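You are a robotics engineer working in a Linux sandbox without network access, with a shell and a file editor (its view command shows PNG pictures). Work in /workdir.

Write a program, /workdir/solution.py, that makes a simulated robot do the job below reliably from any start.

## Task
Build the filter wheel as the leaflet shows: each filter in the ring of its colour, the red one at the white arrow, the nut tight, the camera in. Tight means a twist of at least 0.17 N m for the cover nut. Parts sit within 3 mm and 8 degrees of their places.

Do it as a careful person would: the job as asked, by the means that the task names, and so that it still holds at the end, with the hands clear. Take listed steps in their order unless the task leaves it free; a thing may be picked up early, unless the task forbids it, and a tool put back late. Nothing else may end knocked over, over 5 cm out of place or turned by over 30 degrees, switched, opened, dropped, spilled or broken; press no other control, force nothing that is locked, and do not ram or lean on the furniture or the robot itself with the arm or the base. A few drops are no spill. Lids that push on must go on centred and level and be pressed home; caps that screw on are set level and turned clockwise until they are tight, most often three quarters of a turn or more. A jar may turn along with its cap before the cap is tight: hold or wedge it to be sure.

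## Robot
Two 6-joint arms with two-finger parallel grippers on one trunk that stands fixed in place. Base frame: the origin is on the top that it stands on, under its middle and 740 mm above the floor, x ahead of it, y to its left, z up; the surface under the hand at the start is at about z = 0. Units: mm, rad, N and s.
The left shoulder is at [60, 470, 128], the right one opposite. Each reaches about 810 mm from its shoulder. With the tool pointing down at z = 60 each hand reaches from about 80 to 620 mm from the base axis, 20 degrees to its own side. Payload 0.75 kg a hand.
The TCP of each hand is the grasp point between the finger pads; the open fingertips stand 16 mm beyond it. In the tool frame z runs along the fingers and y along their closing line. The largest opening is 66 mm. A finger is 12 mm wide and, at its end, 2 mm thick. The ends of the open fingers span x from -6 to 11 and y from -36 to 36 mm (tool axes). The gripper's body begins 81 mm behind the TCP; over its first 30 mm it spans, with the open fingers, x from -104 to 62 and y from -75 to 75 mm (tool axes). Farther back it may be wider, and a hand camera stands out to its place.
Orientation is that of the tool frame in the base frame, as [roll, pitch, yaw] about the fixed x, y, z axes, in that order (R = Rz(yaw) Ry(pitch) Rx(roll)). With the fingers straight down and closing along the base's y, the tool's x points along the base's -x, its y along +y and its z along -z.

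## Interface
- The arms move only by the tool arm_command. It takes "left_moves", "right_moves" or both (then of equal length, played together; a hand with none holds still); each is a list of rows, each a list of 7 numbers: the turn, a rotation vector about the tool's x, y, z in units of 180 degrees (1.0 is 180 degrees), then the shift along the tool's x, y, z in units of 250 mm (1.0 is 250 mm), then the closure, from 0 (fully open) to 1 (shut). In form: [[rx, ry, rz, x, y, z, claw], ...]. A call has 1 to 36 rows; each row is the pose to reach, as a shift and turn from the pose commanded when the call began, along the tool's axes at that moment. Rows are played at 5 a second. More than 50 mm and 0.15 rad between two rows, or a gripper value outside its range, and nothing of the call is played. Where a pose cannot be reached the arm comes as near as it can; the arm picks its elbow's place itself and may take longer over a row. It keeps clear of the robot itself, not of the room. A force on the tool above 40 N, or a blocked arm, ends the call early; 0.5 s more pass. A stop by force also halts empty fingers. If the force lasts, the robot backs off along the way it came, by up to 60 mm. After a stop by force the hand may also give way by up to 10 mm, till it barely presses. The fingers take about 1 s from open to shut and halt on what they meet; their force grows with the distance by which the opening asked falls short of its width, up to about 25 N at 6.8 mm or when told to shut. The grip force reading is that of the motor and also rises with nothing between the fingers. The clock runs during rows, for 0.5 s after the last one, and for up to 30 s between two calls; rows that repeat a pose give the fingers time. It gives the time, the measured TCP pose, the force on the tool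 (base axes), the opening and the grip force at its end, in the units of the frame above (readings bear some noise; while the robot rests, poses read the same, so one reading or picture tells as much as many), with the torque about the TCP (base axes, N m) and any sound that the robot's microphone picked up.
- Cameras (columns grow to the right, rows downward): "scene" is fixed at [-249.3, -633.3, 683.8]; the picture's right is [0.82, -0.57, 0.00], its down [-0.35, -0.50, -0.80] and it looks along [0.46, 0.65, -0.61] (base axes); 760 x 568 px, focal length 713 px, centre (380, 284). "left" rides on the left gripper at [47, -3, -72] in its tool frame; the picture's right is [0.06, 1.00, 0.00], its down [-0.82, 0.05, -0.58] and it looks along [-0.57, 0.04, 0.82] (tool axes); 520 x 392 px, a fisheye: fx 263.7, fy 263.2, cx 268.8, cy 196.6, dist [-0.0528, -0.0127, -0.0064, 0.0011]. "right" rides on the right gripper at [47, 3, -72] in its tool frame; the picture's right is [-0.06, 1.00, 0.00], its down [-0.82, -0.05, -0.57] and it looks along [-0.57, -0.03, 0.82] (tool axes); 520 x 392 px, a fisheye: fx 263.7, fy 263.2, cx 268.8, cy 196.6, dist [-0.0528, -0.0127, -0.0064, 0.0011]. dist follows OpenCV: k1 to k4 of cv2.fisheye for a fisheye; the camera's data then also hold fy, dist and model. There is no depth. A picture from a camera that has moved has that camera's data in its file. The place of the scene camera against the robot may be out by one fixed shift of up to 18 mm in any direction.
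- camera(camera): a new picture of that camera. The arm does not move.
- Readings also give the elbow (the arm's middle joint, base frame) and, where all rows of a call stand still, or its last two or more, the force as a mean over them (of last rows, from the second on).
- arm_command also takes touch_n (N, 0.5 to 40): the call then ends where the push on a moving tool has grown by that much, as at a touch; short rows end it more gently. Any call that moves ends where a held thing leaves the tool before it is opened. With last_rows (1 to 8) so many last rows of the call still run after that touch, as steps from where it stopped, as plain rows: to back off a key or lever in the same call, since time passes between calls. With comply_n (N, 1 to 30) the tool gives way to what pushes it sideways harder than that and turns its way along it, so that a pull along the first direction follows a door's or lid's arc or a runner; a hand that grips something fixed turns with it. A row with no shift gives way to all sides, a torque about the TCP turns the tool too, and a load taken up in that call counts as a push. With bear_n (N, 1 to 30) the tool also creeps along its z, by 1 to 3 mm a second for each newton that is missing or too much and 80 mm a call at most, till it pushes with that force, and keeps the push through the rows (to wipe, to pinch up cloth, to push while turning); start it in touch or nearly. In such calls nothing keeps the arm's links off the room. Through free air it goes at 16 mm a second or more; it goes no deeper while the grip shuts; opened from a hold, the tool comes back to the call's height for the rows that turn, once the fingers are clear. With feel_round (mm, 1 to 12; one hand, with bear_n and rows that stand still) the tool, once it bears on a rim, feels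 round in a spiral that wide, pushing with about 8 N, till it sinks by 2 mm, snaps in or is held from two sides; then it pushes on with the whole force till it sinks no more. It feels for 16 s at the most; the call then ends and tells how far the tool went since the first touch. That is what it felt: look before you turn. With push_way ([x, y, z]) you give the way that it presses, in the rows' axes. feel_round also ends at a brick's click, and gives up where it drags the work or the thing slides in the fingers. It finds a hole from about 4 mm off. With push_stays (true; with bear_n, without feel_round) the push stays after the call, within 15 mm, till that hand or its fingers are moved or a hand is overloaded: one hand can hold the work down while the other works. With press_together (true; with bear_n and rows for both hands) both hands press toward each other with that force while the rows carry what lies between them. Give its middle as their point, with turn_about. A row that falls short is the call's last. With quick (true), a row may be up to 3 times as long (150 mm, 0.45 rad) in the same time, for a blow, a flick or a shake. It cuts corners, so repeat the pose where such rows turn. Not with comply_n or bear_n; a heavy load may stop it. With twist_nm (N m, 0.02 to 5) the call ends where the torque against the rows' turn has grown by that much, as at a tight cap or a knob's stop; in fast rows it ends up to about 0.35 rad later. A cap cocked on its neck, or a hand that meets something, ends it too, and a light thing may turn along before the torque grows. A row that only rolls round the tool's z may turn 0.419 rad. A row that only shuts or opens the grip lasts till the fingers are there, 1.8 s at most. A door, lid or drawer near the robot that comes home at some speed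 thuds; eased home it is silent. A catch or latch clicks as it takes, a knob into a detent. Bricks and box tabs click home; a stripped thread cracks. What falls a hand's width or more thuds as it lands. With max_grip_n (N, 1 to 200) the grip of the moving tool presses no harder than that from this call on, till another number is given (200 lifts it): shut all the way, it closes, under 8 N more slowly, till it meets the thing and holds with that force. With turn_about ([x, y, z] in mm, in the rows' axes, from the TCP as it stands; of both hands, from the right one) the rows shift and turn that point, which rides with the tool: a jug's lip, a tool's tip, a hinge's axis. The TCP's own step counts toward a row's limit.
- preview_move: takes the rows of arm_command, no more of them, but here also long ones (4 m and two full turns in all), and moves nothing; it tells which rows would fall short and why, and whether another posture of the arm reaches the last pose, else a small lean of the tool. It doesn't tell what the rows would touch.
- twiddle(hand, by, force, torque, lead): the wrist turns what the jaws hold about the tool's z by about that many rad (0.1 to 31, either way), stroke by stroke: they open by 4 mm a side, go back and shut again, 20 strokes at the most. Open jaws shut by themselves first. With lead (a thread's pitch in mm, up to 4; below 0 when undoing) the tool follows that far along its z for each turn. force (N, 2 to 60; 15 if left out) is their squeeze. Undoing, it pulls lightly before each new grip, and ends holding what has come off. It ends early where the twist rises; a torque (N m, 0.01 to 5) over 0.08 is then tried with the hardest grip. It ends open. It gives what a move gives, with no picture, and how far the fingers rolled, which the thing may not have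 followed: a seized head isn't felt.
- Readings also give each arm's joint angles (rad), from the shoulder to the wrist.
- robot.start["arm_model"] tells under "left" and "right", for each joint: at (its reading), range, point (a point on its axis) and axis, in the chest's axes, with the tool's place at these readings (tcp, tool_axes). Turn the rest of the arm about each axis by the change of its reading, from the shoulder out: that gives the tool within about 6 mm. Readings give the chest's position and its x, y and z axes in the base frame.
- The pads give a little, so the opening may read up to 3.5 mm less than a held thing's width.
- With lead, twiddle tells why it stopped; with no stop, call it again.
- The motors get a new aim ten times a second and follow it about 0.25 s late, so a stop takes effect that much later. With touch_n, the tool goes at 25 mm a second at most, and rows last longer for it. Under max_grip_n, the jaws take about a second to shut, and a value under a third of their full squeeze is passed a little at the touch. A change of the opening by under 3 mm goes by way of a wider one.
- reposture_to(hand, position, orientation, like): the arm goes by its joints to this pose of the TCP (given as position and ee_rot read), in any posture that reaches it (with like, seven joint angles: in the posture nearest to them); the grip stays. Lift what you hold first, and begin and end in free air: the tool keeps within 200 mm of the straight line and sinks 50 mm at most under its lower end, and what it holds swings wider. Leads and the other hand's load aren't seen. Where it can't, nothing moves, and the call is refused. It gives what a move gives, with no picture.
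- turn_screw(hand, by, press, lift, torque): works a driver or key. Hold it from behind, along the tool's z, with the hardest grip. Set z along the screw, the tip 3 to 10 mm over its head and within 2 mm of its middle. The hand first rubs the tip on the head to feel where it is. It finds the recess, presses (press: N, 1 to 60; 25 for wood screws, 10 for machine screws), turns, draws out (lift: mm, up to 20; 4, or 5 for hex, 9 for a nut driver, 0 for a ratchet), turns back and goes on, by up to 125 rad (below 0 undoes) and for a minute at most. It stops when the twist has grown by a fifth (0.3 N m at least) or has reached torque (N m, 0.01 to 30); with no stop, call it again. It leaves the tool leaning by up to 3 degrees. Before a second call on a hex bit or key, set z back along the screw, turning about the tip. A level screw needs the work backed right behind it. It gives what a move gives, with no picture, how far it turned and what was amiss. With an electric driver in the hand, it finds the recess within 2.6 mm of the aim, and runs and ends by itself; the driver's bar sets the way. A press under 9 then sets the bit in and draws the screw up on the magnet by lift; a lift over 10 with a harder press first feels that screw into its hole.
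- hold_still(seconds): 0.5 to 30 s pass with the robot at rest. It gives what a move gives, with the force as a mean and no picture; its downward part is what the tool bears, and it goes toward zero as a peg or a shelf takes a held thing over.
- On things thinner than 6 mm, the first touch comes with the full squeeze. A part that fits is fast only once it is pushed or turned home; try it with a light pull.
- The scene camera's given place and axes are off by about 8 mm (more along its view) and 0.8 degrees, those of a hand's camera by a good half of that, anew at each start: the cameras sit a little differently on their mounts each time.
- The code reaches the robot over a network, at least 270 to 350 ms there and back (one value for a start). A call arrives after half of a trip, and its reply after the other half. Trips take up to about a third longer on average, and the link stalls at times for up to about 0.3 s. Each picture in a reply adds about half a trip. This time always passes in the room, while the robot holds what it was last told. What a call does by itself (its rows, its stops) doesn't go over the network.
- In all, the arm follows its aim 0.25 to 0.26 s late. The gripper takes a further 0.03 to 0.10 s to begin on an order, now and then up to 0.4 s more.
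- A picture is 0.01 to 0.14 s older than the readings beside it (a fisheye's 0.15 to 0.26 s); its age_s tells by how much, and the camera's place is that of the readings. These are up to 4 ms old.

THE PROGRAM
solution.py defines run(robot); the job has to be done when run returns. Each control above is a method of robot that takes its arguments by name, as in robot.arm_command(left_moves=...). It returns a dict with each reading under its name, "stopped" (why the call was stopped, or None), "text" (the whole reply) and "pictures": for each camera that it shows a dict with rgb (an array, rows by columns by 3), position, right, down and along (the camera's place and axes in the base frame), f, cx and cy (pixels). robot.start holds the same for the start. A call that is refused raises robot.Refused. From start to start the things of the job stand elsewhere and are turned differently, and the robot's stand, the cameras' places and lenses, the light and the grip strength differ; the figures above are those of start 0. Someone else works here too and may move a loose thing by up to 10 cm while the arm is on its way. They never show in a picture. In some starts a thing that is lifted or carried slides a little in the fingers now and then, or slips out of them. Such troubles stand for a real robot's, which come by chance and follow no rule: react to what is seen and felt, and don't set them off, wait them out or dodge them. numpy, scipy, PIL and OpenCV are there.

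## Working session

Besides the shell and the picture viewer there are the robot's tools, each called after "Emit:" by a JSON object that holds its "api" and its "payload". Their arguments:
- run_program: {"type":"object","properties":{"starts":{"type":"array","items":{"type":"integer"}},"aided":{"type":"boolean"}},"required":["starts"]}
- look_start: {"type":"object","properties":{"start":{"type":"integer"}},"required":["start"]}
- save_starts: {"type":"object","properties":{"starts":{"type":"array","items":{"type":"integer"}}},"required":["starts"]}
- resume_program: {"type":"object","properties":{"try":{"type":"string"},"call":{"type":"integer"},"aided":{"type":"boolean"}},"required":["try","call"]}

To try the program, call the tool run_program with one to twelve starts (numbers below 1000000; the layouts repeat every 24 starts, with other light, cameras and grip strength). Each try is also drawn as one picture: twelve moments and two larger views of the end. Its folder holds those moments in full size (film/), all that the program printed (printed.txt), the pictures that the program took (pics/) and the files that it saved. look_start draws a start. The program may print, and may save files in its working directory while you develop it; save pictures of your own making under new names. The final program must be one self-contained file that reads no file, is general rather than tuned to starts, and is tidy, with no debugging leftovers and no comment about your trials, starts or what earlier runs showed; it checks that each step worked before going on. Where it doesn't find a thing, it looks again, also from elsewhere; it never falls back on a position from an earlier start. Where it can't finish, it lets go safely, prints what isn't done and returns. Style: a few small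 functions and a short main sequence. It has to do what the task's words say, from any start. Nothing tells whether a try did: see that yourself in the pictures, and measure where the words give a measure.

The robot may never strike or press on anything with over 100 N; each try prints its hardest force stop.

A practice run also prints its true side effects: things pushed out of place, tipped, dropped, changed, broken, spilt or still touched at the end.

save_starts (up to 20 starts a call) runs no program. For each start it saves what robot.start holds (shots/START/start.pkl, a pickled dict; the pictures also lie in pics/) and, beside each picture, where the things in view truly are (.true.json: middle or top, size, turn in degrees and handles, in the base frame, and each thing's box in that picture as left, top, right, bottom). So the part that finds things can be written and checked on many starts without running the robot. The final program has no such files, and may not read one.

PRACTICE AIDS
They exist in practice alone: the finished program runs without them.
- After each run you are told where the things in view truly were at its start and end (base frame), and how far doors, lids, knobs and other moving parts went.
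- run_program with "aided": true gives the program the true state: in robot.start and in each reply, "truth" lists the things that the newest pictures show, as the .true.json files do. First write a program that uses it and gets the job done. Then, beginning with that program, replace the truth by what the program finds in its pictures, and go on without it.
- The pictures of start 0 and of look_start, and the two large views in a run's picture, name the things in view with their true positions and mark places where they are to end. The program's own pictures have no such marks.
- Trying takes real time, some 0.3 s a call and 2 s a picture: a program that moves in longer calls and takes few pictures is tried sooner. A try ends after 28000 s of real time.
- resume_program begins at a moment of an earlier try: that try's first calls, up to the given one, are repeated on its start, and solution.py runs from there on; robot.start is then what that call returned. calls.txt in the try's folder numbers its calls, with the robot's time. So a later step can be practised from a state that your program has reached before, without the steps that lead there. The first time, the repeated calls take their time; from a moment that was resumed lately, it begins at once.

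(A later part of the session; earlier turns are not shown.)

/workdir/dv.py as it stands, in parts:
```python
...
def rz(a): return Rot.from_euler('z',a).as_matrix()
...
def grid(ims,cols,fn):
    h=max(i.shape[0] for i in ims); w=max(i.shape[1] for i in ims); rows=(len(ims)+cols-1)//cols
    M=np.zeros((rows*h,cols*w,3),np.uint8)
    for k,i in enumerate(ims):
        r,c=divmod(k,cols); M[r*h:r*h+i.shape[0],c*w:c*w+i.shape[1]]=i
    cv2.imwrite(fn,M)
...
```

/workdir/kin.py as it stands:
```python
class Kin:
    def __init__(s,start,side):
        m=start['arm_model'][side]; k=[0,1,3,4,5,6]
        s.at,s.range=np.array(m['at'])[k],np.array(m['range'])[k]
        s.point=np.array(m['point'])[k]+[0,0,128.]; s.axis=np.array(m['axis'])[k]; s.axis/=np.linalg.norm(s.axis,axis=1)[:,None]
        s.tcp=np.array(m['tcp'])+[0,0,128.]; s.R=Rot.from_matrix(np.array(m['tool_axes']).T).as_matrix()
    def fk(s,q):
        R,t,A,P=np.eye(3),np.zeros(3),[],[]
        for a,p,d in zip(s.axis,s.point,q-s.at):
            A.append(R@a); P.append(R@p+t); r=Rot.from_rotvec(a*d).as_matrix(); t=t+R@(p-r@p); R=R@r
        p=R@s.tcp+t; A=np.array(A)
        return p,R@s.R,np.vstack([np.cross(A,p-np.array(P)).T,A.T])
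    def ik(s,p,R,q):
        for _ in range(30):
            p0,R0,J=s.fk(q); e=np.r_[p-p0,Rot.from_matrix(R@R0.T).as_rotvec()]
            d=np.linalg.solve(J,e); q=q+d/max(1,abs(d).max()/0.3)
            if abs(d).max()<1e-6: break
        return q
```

Emit:
{"api": "run_program", "payload": {"starts": [2,10,19], "aided": true}}

```text
start 2: the program ran to its end; ended at 290 s after 148 calls; force stops 0; side effects: none; picture: runs/007_start2/film.png
truly, at the start (base frame, mm): filter disc middle [285.0, 128.0, 20.0], turned -40.0 degrees; red filter middle [188.0, 295.0, 15.0], turned 35.0 degrees; yellow filter middle [193.0, 195.0, 15.0], turned -90.0 degrees; green filter middle [320.0, 240.0, 15.0], turned -90.0 degrees; blue filter middle [253.0, 238.0, 15.0], turned -90.0 degrees; purple filter middle [292.0, 391.0, 6.0], turned -156.0 degrees; wheel cover middle [269.0, -218.0, 25.0], turned -90.0 degrees; planet camera middle [323.0, -377.0, 39.0], turned 89.0 degrees; cover nut middle [186.0, -368.0, 17.0], turned 167.0 degrees; filter wheel leaflet middle [501.0, -90.0, 133.0], turned -90.0 degrees; wheel housing middle [265.0, -40.0, 39.0], turned -90.0 degrees; filter wheel board middle [265.0, -40.0, 5.0], turned -90.0 degrees; yellow plug middle [378.0, -466.0, 7.0], turned -90.0 degrees; yellow lead middle [263.0, -498.0, 3.0]; yellow plug middle [378.0, -530.0, 7.0], turned -90.0 degrees
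truly, at the end (base frame, mm): filter disc middle [285.0, 128.0, 20.0], turned -40.0 degrees; red filter middle [188.0, 295.0, 15.0], turned 35.0 degrees; yellow filter middle [193.0, 195.0, 15.0], turned -90.0 degrees; green filter middle [320.0, 240.0, 15.0], turned -90.0 degrees; blue filter middle [253.0, 238.0, 15.0], turned -90.0 degrees; purple filter middle [292.0, 391.0, 6.0], turned -156.0 degrees; wheel cover middle [269.0, -218.0, 25.0], turned -90.0 degrees; planet camera middle [323.0, -377.0, 39.0], turned 89.0 degrees; cover nut middle [186.0, -368.0, 17.0], turned 167.0 degrees; wheel housing middle [265.0, -40.0, 39.0], turned -90.0 degrees; filter wheel board middle [265.0, -40.0, 5.0], turned -90.0 degrees; filter wheel leaflet middle [501.0, -90.0, 133.0], turned -90.0 degrees; yellow lead middle [263.0, -498.0, 3.0]; yellow plug middle [378.0, -466.0, 7.0], turned -90.0 degrees; yellow plug middle [378.0, -530.0, 7.0], turned -90.0 degrees; red plug middle [376.0, -591.0, 7.0], turned -90.0 degrees
sync 1.7 [ 1.1  1.8 -2.4] [ 0.005  0.014 -0.001  0.002  0.001  0.009]
sync 3.5 [-0.9 -2.6 -6.5] [ 0.008  0.021 -0.     0.     0.001  0.006]
0 66.0 0.0
0.3 45.9 0.1
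0.5 33.0 0.1
0.7 20.1 0.0
1 0.0 23.4
0 65.7 0.1

start 10: the program ran to its end; ended at 289 s after 147 calls; force stops 0; side effects: none; picture: runs/007_start10/film.png
truly, at the start (base frame, mm): filter disc middle [285.0, 178.0, 20.0], turned -40.0 degrees; red filter middle [208.0, 411.0, 6.0], turned 38.0 degrees; yellow filter middle [94.0, 211.0, 6.0], turned -134.0 degrees; green filter middle [320.0, 290.0, 15.0], turned -90.0 degrees; blue filter middle [253.0, 288.0, 15.0], turned -90.0 degrees; purple filter middle [432.0, 355.0, 6.0], turned -15.0 degrees; wheel cover middle [269.0, -168.0, 25.0], turned -90.0 degrees; planet camera middle [317.0, -317.0, 39.0], turned 158.0 degrees; cover nut middle [187.0, -326.0, 17.0], turned 139.0 degrees; filter wheel leaflet middle [507.0, -37.0, 133.0], turned -89.0 degrees; wheel housing middle [264.0, 10.0, 39.0], turned -90.0 degrees; filter wheel board middle [265.0, 10.0, 5.0], turned -90.0 degrees; yellow plug middle [378.0, -416.0, 7.0], turned -90.0 degrees; yellow lead middle [263.0, -448.0, 3.0]; yellow plug middle [378.0, -480.0, 7.0], turned -90.0 degrees
truly, at the end (base frame, mm): filter disc middle [285.0, 178.0, 20.0], turned -40.0 degrees; red filter middle [208.0, 411.0, 6.0], turned 38.0 degrees; yellow filter middle [94.0, 211.0, 6.0], turned -134.0 degrees; green filter middle [320.0, 290.0, 15.0], turned -90.0 degrees; blue filter middle [253.0, 288.0, 15.0], turned -90.0 degrees; purple filter middle [432.0, 355.0, 6.0], turned -15.0 degrees; wheel cover middle [269.0, -168.0, 25.0], turned -90.0 degrees; planet camera middle [317.0, -317.0, 39.0], turned 158.0 degrees; cover nut middle [187.0, -326.0, 17.0], turned 139.0 degrees; wheel housing middle [264.0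, 10.0, 39.0], turned -90.0 degrees; filter wheel board middle [265.0, 10.0, 5.0], turned -90.0 degrees; filter wheel leaflet middle [507.0, -37.0, 133.0], turned -89.0 degrees; yellow plug middle [378.0, -416.0, 7.0], turned -90.0 degrees; yellow lead middle [263.0, -448.0, 3.0]; yellow plug middle [378.0, -480.0, 7.0], turned -90.0 degrees; red plug middle [376.0, -541.0, 7.0], turned -90.0 degrees
sync 1.9 [ 0.4  1.5 -2.2] [ 0.005  0.011 -0.     0.002  0.003  0.003]
sync 3.3 [ 1.5  0.9 -6. ] [-0.004  0.022 -0.002 -0.002  0.008 -0.01 ]
0 66.1 0.0
0.3 45.9 0.1
0.5 33.0 0.1
0.7 19.9 0.1
1 0.0 25.8
0 65.5 0.1

start 19: the program ran to its end; ended at 288 s after 148 calls; force stops 0; side effects: none; picture: runs/007_start19/film.png
truly, at the start (base frame, mm): filter disc middle [285.0, 128.0, 20.0], turned -40.0 degrees; red filter middle [116.0, 235.0, 6.0], turned 153.0 degrees; yellow filter middle [71.0, 145.0, 6.0], turned -96.0 degrees; green filter middle [320.0, 240.0, 15.0], turned -90.0 degrees; blue filter middle [253.0, 238.0, 15.0], turned -90.0 degrees; purple filter middle [217.0, 296.0, 15.0], turned 159.0 degrees; wheel cover middle [269.0, -218.0, 25.0], turned -90.0 degrees; planet camera middle [395.0, -352.0, 30.0], turned 162.0 degrees; cover nut middle [213.0, -375.0, 17.0], turned -62.0 degrees; filter wheel leaflet middle [488.0, -62.0, 133.0], turned -90.0 degrees; wheel housing middle [265.0, -40.0, 39.0], turned -90.0 degrees; filter wheel board middle [265.0, -40.0, 5.0], turned -90.0 degrees; yellow plug middle [378.0, -466.0, 7.0], turned -90.0 degrees; yellow lead middle [263.0, -498.0, 3.0]; yellow plug middle [378.0, -530.0, 7.0], turned -90.0 degrees
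truly, at the end (base frame, mm): filter disc middle [285.0, 128.0, 20.0], turned -40.0 degrees; red filter middle [116.0, 235.0, 6.0], turned 153.0 degrees; yellow filter middle [71.0, 145.0, 6.0], turned -96.0 degrees; green filter middle [320.0, 240.0, 15.0], turned -90.0 degrees; blue filter middle [253.0, 238.0, 15.0], turned -90.0 degrees; purple filter middle [217.0, 296.0, 15.0], turned 159.0 degrees; wheel cover middle [269.0, -218.0, 25.0], turned -90.0 degrees; planet camera middle [395.0, -352.0, 30.0], turned 162.0 degrees; cover nut middle [213.0, -375.0, 17.0], turned -62.0 degrees; wheel housing middle [265.0, -40.0, 39.0], turned -90.0 degrees; filter wheel board middle [265.0, -40.0, 5.0], turned -90.0 degrees; filter wheel leaflet middle [488.0, -62.0, 133.0], turned -90.0 degrees
sync 1.7 [ 0.2  1.7 -2.2] [ 0.007  0.008  0.002  0.001 -0.     0.005]
sync 3.4 [ 0.1 -2.  -6.4] [ 0.003  0.023 -0.002  0.002  0.003 -0.001]
0 66.0 0.0
0.3 46.0 0.1
0.5 33.0 0.1
0.7 20.0 0.1
1 0.0 23.0
0 66.0 0.1
```

```bash
cd /workdir; cat > g6.py <<'E'
from dv import *
for s in (2,10):
    st,LOG,M=pickle.load(open(f'runs/007_start{s}/log.pkl','rb'))
    qp=None; q0=None
    for i,(side,tag,aim,q,r) in enumerate(M):
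        if tag=='fine' and q0 is None: q0=aim-0.002
        if side=='left' and qp is not None:
            if tag=='tour' and s==2 and i<14: print(tag,((q-aim)*1e3).round(0),np.sign(q-qp),aim)
            if tag=='fine' and s==2: print(tag,((aim-q0)*1e3)[0].round(),((q-q0)*1e3).round(1),r['left_force'],r['left_ft_torque'])
            if tag in('dither','away'): print(tag,((q-aim)*1e3).round(1))
        qp=q
E
python3 g6.py
```

```text
tour [-4.  8. -1. -7.  3. -4.] [ 1.  1.  1.  1. -1.  1.] [1.06 0.14 1.75 0.16 1.28 1.46]
tour [ 3. 27. 10.  0. -0.  0.] [-1. -1.  1.  1. -1. -1.] [ 0.82  0.02  1.76  0.2   1.25 -0.98]
tour [-8. 11. 11.  3.  0. -7.] [ 1.  1. -1. -1.  1.  1.] [ 1.19  0.45  1.17 -0.07  1.75  2.24]
tour [ 3. 22.  4.  5. -0.  3.] [-1. -1.  1. -1. -1. -1.] [ 1.1   0.15  1.84 -0.12  1.25  0.22]
tour [-2. 27. -6. -4.  6. -3.] [ 1. -1.  1.  1. -1.  1.] [ 1.13  0.02  1.94 -0.06  1.22  0.57]
tour [ 3. 11. 12.  1.  3.  0.] [-1.  1. -1. -1. -1. -1.] [ 0.93  0.19  1.8  -0.24  1.2  -1.32]
tour [-9.  7. 16.  0. -3. -9.] [ 1.  1. -1.  1.  1.  1.] [ 0.97  0.26  1.73 -0.14  1.32 -0.96]
tour [ 7. 22.  3. -3.  1. 10.] [-1. -1.  1.  1.  1. -1.] [ 0.61  0.06  1.77  0.21  1.34 -1.68]
tour [-6.  7. 15. -1.  2. -9.] [ 1.  1. -1. -1.  1.  1.] [1.09 0.24 1.59 0.14 1.4  1.8 ]
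tour [-8. 26.  1. -1.  4.  2.] [ 1. -1.  1.  1. -1. -1.] [1.16 0.07 1.67 0.16 1.32 1.59]
tour [-6.  2.  6.  2.  2. -5.] [ 1.  1.  1. -1. -1.  1.] [ 1.19  0.16  1.83 -0.09  1.1   1.7 ]
tour [ 8. 26.  5.  2. -5. 12.] [-1. -1.  1. -1. -1. -1.] [ 1.06  0.05  1.94 -0.11  1.04  0.96]
tour [ 7.  4. 17.  1.  1.  9.] [-1.  1. -1.  1.  1. -1.] [ 0.92  0.19  1.59 -0.1   1.36 -1.78]
fine 2.0 [-5.   5.3 31.6 -1.8 -5.1 -3.7] [-2.9, 7.4, -0.9] [-0.02, -0.01, -0.04]
fine 4.0 [-2.4  7.1 30.   0.1 -6.6 -1.1] [-0.2, 1.0, 0.7] [0.03, 0.0, -0.07]
fine 6.0 [-1.2 12.9 29.3  4.1 -2.2  2.1] [-2.0, 8.1, -1.4] [-0.01, 0.0, -0.07]
fine 8.0 [ 1.5 17.5 26.6  7.9  4.3  4.8] [-1.6, 6.9, -1.4] [-0.01, -0.02, -0.05]
fine 10.0 [ 3.  19.2 25.2  8.5  1.9  6.3] [1.1, -2.1, 1.3] [0.07, 0.01, -0.04]
fine 12.0 [ 6.  19.  25.6  9.4  4.5 11.3] [0.4, 0.5, 0.9] [-0.04, -0.03, -0.02]
fine 14.0 [ 5.9 26.  26.2 14.5 16.3 11.3] [-2.0, 4.8, 0.3] [0.02, -0.04, 0.04]
fine 16.0 [ 8.8 26.9 30.5 15.   9.  10.2] [0.9, -0.2, 0.9] [0.02, -0.01, 0.01]
fine 18.0 [12.  27.1 30.3 14.1 14.2 13.3] [-0.2, -0.3, 0.4] [0.04, 0.0, -0.1]
fine 20.0 [16.4 28.4 30.8 14.3 16.5 18.7] [-2.5, 4.1, 0.5] [-0.07, -0.05, -0.07]
fine 18.0 [16.2 31.1 27.1 19.  24.6 17.7] [-3.0, 7.6, -2.2] [-0.05, -0.07, 0.01]
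fine 16.0 [16.3 33.3 23.1 20.3 12.9 18.8] [1.2, -2.5, 2.1] [0.02, 0.02, 0.03]
fine 14.0 [16.5 32.9 19.5 15.9 15.9 17.9] [1.5, -1.8, 0.5] [0.01, 0.0, 0.01]
fine 12.0 [16.6 32.5 11.5 13.8 24.6 18.1] [-3.2, 7.9, -1.3] [-0.04, 0.02, 0.07]
fine 10.0 [14.2 31.3 14.7 12.   8.7 15.6] [1.3, -5.0, 0.5] [0.04, -0.02, 0.04]
fine 8.0 [14.4 32.3 12.2  6.4 13.3 16.6] [-1.2, 1.5, -0.8] [0.04, 0.06, 0.03]
fine 6.0 [13.9 30.2  9.4  7.4 14.  15.3] [-2.6, 5.0, -1.0] [-0.03, -0.03, 0.06]
fine 4.0 [10.8 32.2  2.6  6.7 15.9 12.1] [-1.7, 2.2, -1.1] [0.03, 0.02, 0.03]
fine 2.0 [10.5 32.4  4.2  1.9  0.8 10.8] [2.4, -7.0, 1.3] [0.08, 0.04, 0.02]
fine 0.0 [ 9.2 32.5  2.6  2.4 10.4  8.5] [-2.0, 2.7, -2.2] [-0.03, 0.01, 0.03]
fine -2.0 [ 4.7 31.1  4.2  2.   4.   4. ] [-0.2, -0.6, -0.7] [0.01, 0.02, 0.07]
fine -4.0 [ 3.  32.  -1.3 -0.8 -0.   0.3] [2.4, -8.6, 0.4] [0.05, 0.02, 0.01]
fine -6.0 [ 2.2 30.2  1.1 -6.2  3.4  0.4] [-0.8, 1.1, -2.0] [-0.06, 0.01, 0.04]
fine -8.0 [-0.1 30.4 -0.3 -8.2 -0.  -3.9] [-0.3, -1.2, -2.4] [0.02, 0.09, 0.05]
fine -10.0 [ -3.2  23.5   2.2  -8.8 -14.9  -8.8] [3.9, -9.4, 0.3] [0.07, -0.03, 0.02]
fine -12.0 [ -6.3  22.9   3.1 -10.9  -9.8 -11.9] [-1.2, 0.0, -1.8] [-0.05, 0.0, -0.02]
fine -14.0 [ -6.4  22.    0.1 -14.1 -12.4 -12. ] [0.9, -4.5, -0.7] [0.02, 0.04, 0.08]
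fine -16.0 [ -7.5  21.2  -0.8 -16.8 -14.3 -13.2] [-0.9, -0.6, -2.1] [-0.02, 0.0, -0.01]
fine -18.0 [-14.8  17.4  -6.5 -15.4 -20.4 -18.4] [2.4, -8.6, 0.2] [0.01, -0.02, 0.04]
fine -20.0 [-15.4  12.6  -6.  -18.9 -24.7 -18.9] [3.7, -9.2, 0.1] [0.02, 0.04, 0.0]
fine -10.0 [-15.3  12.4  -3.8  -9.2 -11.1 -18.9] [1.4, -0.9, 0.3] [-0.03, -0.05, -0.03]
fine 0.0 [-8.3 11.6  5.5  0.6 -5.  -9.9] [1.8, -2.0, 1.7] [-0.01, -0.05, -0.06]
away [-3.7  8.8 20.7  0.4 -6.7  1.7]
dither [-3.9 34.7  6.9 -3.2 -1.3 -2.7]
away [ 2.7 39.4 -2.2  0.5  7.9  8.3]
dither [ 1.4 19.5 16.1  0.8 -2.2  2.7]
away [  0.2   7.1  25.9  -0.3 -10.2   8.5]
dither [ 1.3 38.7  1.9 -1.2 -1.6  3.6]
away [ -4.8   8.9  29.5  -3.7 -21.2   4.4]
dither [ -5.1   4.   41.8  -0.8 -14.   -4.8]
away [-0.9  8.7 23.6  5.4 -4.6  3.3]
dither [ 0.1 24.4 25.7 -0.9 -9.2  0.4]
away [ -4.4  15.1 -13.4   2.4   5.4  -6.3]
dither [ 0.7 29.4  1.   2.6  7.7 -0.9]
away [ -4.9  47.  -14.    2.4   7.4   2.8]
dither [-1.1 18.9 18.9 -0.2 -9.2  2.2]
away [  2.3   2.5  21.6   0.4 -11.6  -7.2]
dither [-0.5 39.1 -1.6  0.6  1.1 -2.3]
away [ 2.6  9.8  2.8 -6.1 -0.2 -8.3]
dither [ 0.3 26.1  8.1 -1.9 -3.6  1.9]
away [ 0.3  5.2  6.  -6.3 -0.7 -5.6]
dither [ 0.2 26.8  1.3  1.8  7.1  0.3]
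away [ 2.4  8.3 17.  -4.6 -2.2 13.6]
dither [-1.  21.9 11.1 -0.7 -0.4 -1.6]
away [-0.2 34.4  1.3  5.1  4.4  4.5]
dither [-3.3 21.   8.5 -2.3 -0.7  0.4]
away [-1.7  8.2 21.3 -3.8 -4.4  4.4]
dither [-4.1 25.  16.6 -3.1 -3.7 -5.4]
away [-1.6  9.   1.5 -4.3 -3.   4.1]
dither [-1.8 18.9 23.1  1.2 -2.7 -5.7]
away [-0.4  5.4 26.4  6.8 -7.5  3.7]
dither [-3.8 19.1 17.8 -1.6 -3.3 -3.2]
away [ 0.4  9.7  1.   1.5  0.8 -5.6]
dither [-1.9 22.1 15.9  2.1 -0.9 -1.9]
```

```bash
cd /workdir; cat > g6.py <<'E'
from dv import *
exec(open('kin.py').read())
for s in (2,10):
    st,LOG,M=pickle.load(open(f'runs/007_start{s}/log.pkl','rb'))
    K=Kin(st,'left'); qp=None; q0=None; out=[]
    for i,(side,tag,aim,q,r) in enumerate(M):
        if tag=='fine' and q0 is None: q0=aim-0.002
        B=rz(-aim[0])
        if side=='left' and qp is not None:
            if tag=='fine' and s==2: print(tag,(K.fk(aim)[0]-K.fk(q0)[0])@B,(K.fk(q)[0]-K.fk(aim)[0])@B,np.array(r['left_joint angles'])[[0,1,3,4,5,6]]*1e3-q*1e3)
            if tag in('dither',): out.append((K.fk(q)[0]-K.fk(aim)[0])@B)
        qp=q
    print(np.array(out).T)
E
python3 g6.py
```

```text
fine [-0.83 -1.5  -1.7 ] [ -4.63   4.54 -10.6 ] [-0.75 -0.95  1.34  1.57 -0.67  0.78]
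fine [-1.66 -3.   -3.38] [-3.21  4.29 -9.42] [ 0.72 -0.75  2.01 -0.29 -1.19  0.22]
fine [-2.49 -4.5  -5.06] [ -3.28   4.3  -10.64] [-0.51 -1.52  0.72  0.75  0.43 -0.01]
fine [-3.33 -5.99 -6.74] [ -3.32   3.56 -10.66] [-0.22 -0.19  1.39  0.95 -1.01 -0.74]
fine [-4.17 -7.49 -8.4 ] [-1.77  4.12 -9.5 ] [-1.68 -0.81  0.77  1.28 -0.6  -0.21]
fine [ -5.01  -8.99 -10.06] [-1.51  3.8  -7.84] [-0.69 -0.68  2.43  0.45 -0.29 -0.24]
fine [ -5.86 -10.49 -11.71] [-3.39  4.3  -9.99] [ 1.43 -0.63 -1.22 -0.68  0.94 -0.17]
fine [ -6.71 -11.99 -13.36] [ -2.     4.08 -10.14] [-0.54  0.49 -0.49 -1.19 -0.75  0.93]
fine [ -7.56 -13.48 -15.  ] [-2.15  4.02 -8.5 ] [ 0.28  0.27  1.68 -0.26 -0.99  0.78]
fine [ -8.42 -14.98 -16.63] [-1.87  3.05 -7.67] [-1.15 -1.03  1.21 -0.5  -1.27 -0.62]
fine [ -7.56 -13.48 -15.  ] [-3.71  0.76 -9.6 ] [-0.93  1.21 -1.12 -0.17  0.62  0.4 ]
fine [ -6.71 -11.99 -13.36] [ -1.5   -1.04 -11.44] [-1.04 -0.95  1.89 -1.5  -1.66 -0.74]
fine [ -5.86 -10.49 -11.71] [ -2.18  -1.74 -11.79] [-1.21 -0.51 -0.49 -0.12  1.4   0.16]
fine [ -5.01  -8.99 -10.06] [ -3.13  -2.87 -10.84] [-1.35 -0.11 -0.55  2.01 -0.38 -0.02]
fine [-4.17 -7.49 -8.4 ] [ -1.41  -2.68 -13.  ] [ 0.08  1.   -3.68 -0.14  2.56  0.5 ]
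fine [-3.33 -5.99 -6.74] [ -2.72  -3.13 -14.46] [-0.07 -0.   -0.25  0.45 -0.08 -0.5 ]
fine [-2.49 -4.5  -5.06] [ -3.04  -4.61 -14.14] [ 0.34  2.13 -4.37 -0.62  3.22 -1.18]
fine [-1.66 -3.   -3.38] [ -2.93  -4.22 -14.92] [-0.48  0.17 -0.63  0.15  1.36 -1.03]
fine [-0.83 -1.5  -1.7 ] [ -1.08  -4.63 -17.3 ] [-0.22 -0.04 -0.18 -0.05  0.43 -1.7 ]
fine [0. 0. 0.] [ -3.5   -5.49 -18.5 ] [-0.91 -0.12  1.41 -0.55 -0.13 -1.36]
fine [0.82 1.5  1.7 ] [ -3.32  -4.48 -20.  ] [ 0.55  1.2  -2.19 -0.17  0.23  0.07]
fine [1.64 3.   3.41] [ -2.24  -4.48 -20.61] [ 0.28 -0.65 -0.75 -1.35 -0.72  1.79]
fine [2.46 4.5  5.13] [ -4.17  -4.45 -22.03] [-0.89  1.13 -3.13  0.97  0.81 -1.24]
fine [3.27 5.99 6.85] [ -3.98  -4.3  -23.45] [ 0.38  0.93 -1.67 -0.97  1.31 -1.  ]
fine [4.08 7.49 8.58] [ -2.09  -3.99 -22.18] [-0.52  0.86 -0.22 -0.37  0.2   0.92]
fine [ 4.88  8.99 10.32] [ -4.06  -3.38 -23.82] [-0.46 -0.53  0.92  0.74 -0.98  0.05]
fine [ 5.68 10.49 12.07] [ -3.69  -4.17 -24.17] [-0.32  0.39 -0.07 -0.06 -0.36 -0.85]
fine [ 6.48 11.99 13.82] [ -3.88  -4.51 -25.22] [-1.18 -0.83  0.82  0.62 -0.43  0.26]
fine [ 7.27 13.49 15.58] [ -2.2   -2.28 -23.18] [-0.9  -2.04  3.49 -0.74 -2.34 -0.54]
fine [ 8.06 14.99 17.34] [ -2.09  -2.74 -22.44] [-0.27  0.72 -1.05 -0.26 -0.02  0.02]
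fine [4.08 7.49 8.58] [ -1.36   2.75 -14.28] [-0.44 -1.1   1.81 -0.03  0.37  0.03]
fine [0. 0. 0.] [-0.36  4.46 -8.  ] [-0.4  -0.21 -0.51 -0.75  1.22  0.03]
[[ -2.11  -3.29  -1.17  -5.71  -4.05  -2.53  -2.43  -1.  ]
 [  2.79  -0.94  -0.5    2.94   0.12  -0.92   0.65   0.19]
 [-21.1  -15.5  -21.8  -14.6  -21.   -16.4  -16.   -21.  ]]
[[ -1.98  -2.4   -3.21  -2.47  -4.06  -5.72  -4.27  -4.37]
 [  0.22  -0.47   0.66   2.08   2.68   0.68   2.22   0.51]
 [-15.5  -13.8  -14.2  -13.   -17.4  -16.2  -14.8  -15.7 ]]
```

```bash
cd /workdir; cat > g7.py <<'E'
from dv import *
import collections
S=collections.defaultdict(list); crops=collections.defaultdict(list)
for s in range(24):
    st=pickle.load(open(f'shots/{s}/start.pkl','rb'))
    for c in('left','right'):
        im=st['pictures'][c]['rgb'].astype(np.float32); lg=np.log(cv2.GaussianBlur(im,(0,0),0.8)+6)
        ch=np.dstack([lg[...,0]-lg[...,1],lg[...,1]-lg[...,2],lg.max(-1)])
        m=(ch[...,0]>0.05)&(ch[...,0]<0.5)&(ch[...,1]>0.2)&(ch[...,1]<0.75)&(ch[...,2]>4.2); w=np.median(ch[m],0)
        S['wood'].append(w); S['woodlo'].append(np.percentile(ch[m],2,0)-w); S['woodhi'].append(np.percentile(ch[m],98,0)-w)
        for t in json.load(open(f'shots/{s}/pics/000_{c}.true.json'))['things']:
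            if 'box' not in t or not any(k in t['name'] for k in(' filter','nut','camera','yellow plug','cover')): continue
            l,tp,r,b=t['box']; u,v=(l+r)//2,(tp+b)//2
            if 20<u<500 and 8<v<150 and np.hypot(u-260,v-196)<245:
                if 'wheel cover' in t['name']: u+=25
                S[t['name']].append(np.median(ch[v-2:v+3,u-2:u+3].reshape(-1,3),0)-w)
for k,v in S.items(): print(k,len(v),np.percentile(v,[0,15,50,85,100],axis=0).T.round(2).tolist())
E
python3 g7.py
```

```text
wood 48 [[0.1, 0.16, 0.19, 0.21, 0.27], [0.28, 0.31, 0.35, 0.39, 0.44], [4.85, 4.93, 5.04, 5.18, 5.42]]
woodlo 48 [[-0.21, -0.14, -0.07, -0.06, -0.04], [-0.2, -0.15, -0.11, -0.09, -0.07], [-0.93, -0.79, -0.69, -0.64, -0.58]]
woodhi 48 [[0.04, 0.05, 0.06, 0.09, 0.12], [0.13, 0.16, 0.18, 0.21, 0.23], [0.14, 0.2, 0.22, 0.25, 0.31]]
green filter 22 [[-1.17, -1.09, -0.9, -0.83, -0.55], [0.16, 0.24, 0.27, 0.35, 0.39], [-0.55, -0.4, -0.22, -0.13, -0.02]]
blue filter 21 [[-0.91, -0.56, -0.53, -0.51, -0.47], [-1.04, -0.95, -0.88, -0.86, -0.76], [-0.3, -0.13, -0.02, 0.08, 0.14]]
purple filter 13 [[0.11, 0.14, 0.19, 0.21, 0.39], [-1.22, -0.99, -0.94, -0.82, -0.76], [-0.54, -0.39, -0.26, -0.15, -0.08]]
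planet camera 16 [[-0.13, 0.09, 0.5, 0.54, 0.54], [-0.28, -0.01, 0.61, 0.69, 0.72], [-1.16, -0.35, -0.21, -0.11, -0.0]]
cover nut 12 [[0.03, 0.03, 0.05, 0.05, 0.22], [0.48, 0.53, 0.55, 0.64, 1.04], [-0.55, -0.13, 0.07, 0.17, 0.26]]
yellow plug 25 [[-0.07, 0.02, 0.06, 0.08, 0.1], [1.1, 1.45, 1.62, 1.7, 1.8], [-0.38, -0.25, -0.15, -0.02, 0.35]]
wheel cover 17 [[-0.23, -0.21, -0.19, -0.04, 0.01], [-0.4, -0.39, -0.38, -0.03, 0.06], [-1.24, -0.66, -0.37, -0.3, 0.1]]
red filter 7 [[0.59, 0.74, 0.77, 0.81, 0.81], [-0.12, -0.1, -0.09, -0.07, 0.02], [-0.26, -0.12, 0.11, 0.14, 0.14]]
yellow filter 1 [[-0.01, -0.01, -0.01, -0.01, -0.01], [1.96, 1.96, 1.96, 1.96, 1.96], [0.06, 0.06, 0.06, 0.06, 0.06]]
```

```bash
cd /workdir; cat > g8.py <<'E'
from dv import *
ims=[]
for s in (2,19):
    st,LOG,M=pickle.load(open(f'runs/007_start{s}/log.pkl','rb'))
    for i in (20,22,24):
        p=LOG[i]['pictures']['left']; im=(255*(p['rgb']/255.)**0.6).astype(np.uint8)
        ims.append(cv2.resize(im[100:392,100:430,::-1],None,fx=2,fy=2,interpolation=cv2.INTER_CUBIC))
grid(ims,3,'v/a.png')
E
python3 g8.py
```

```text
(no output)
```

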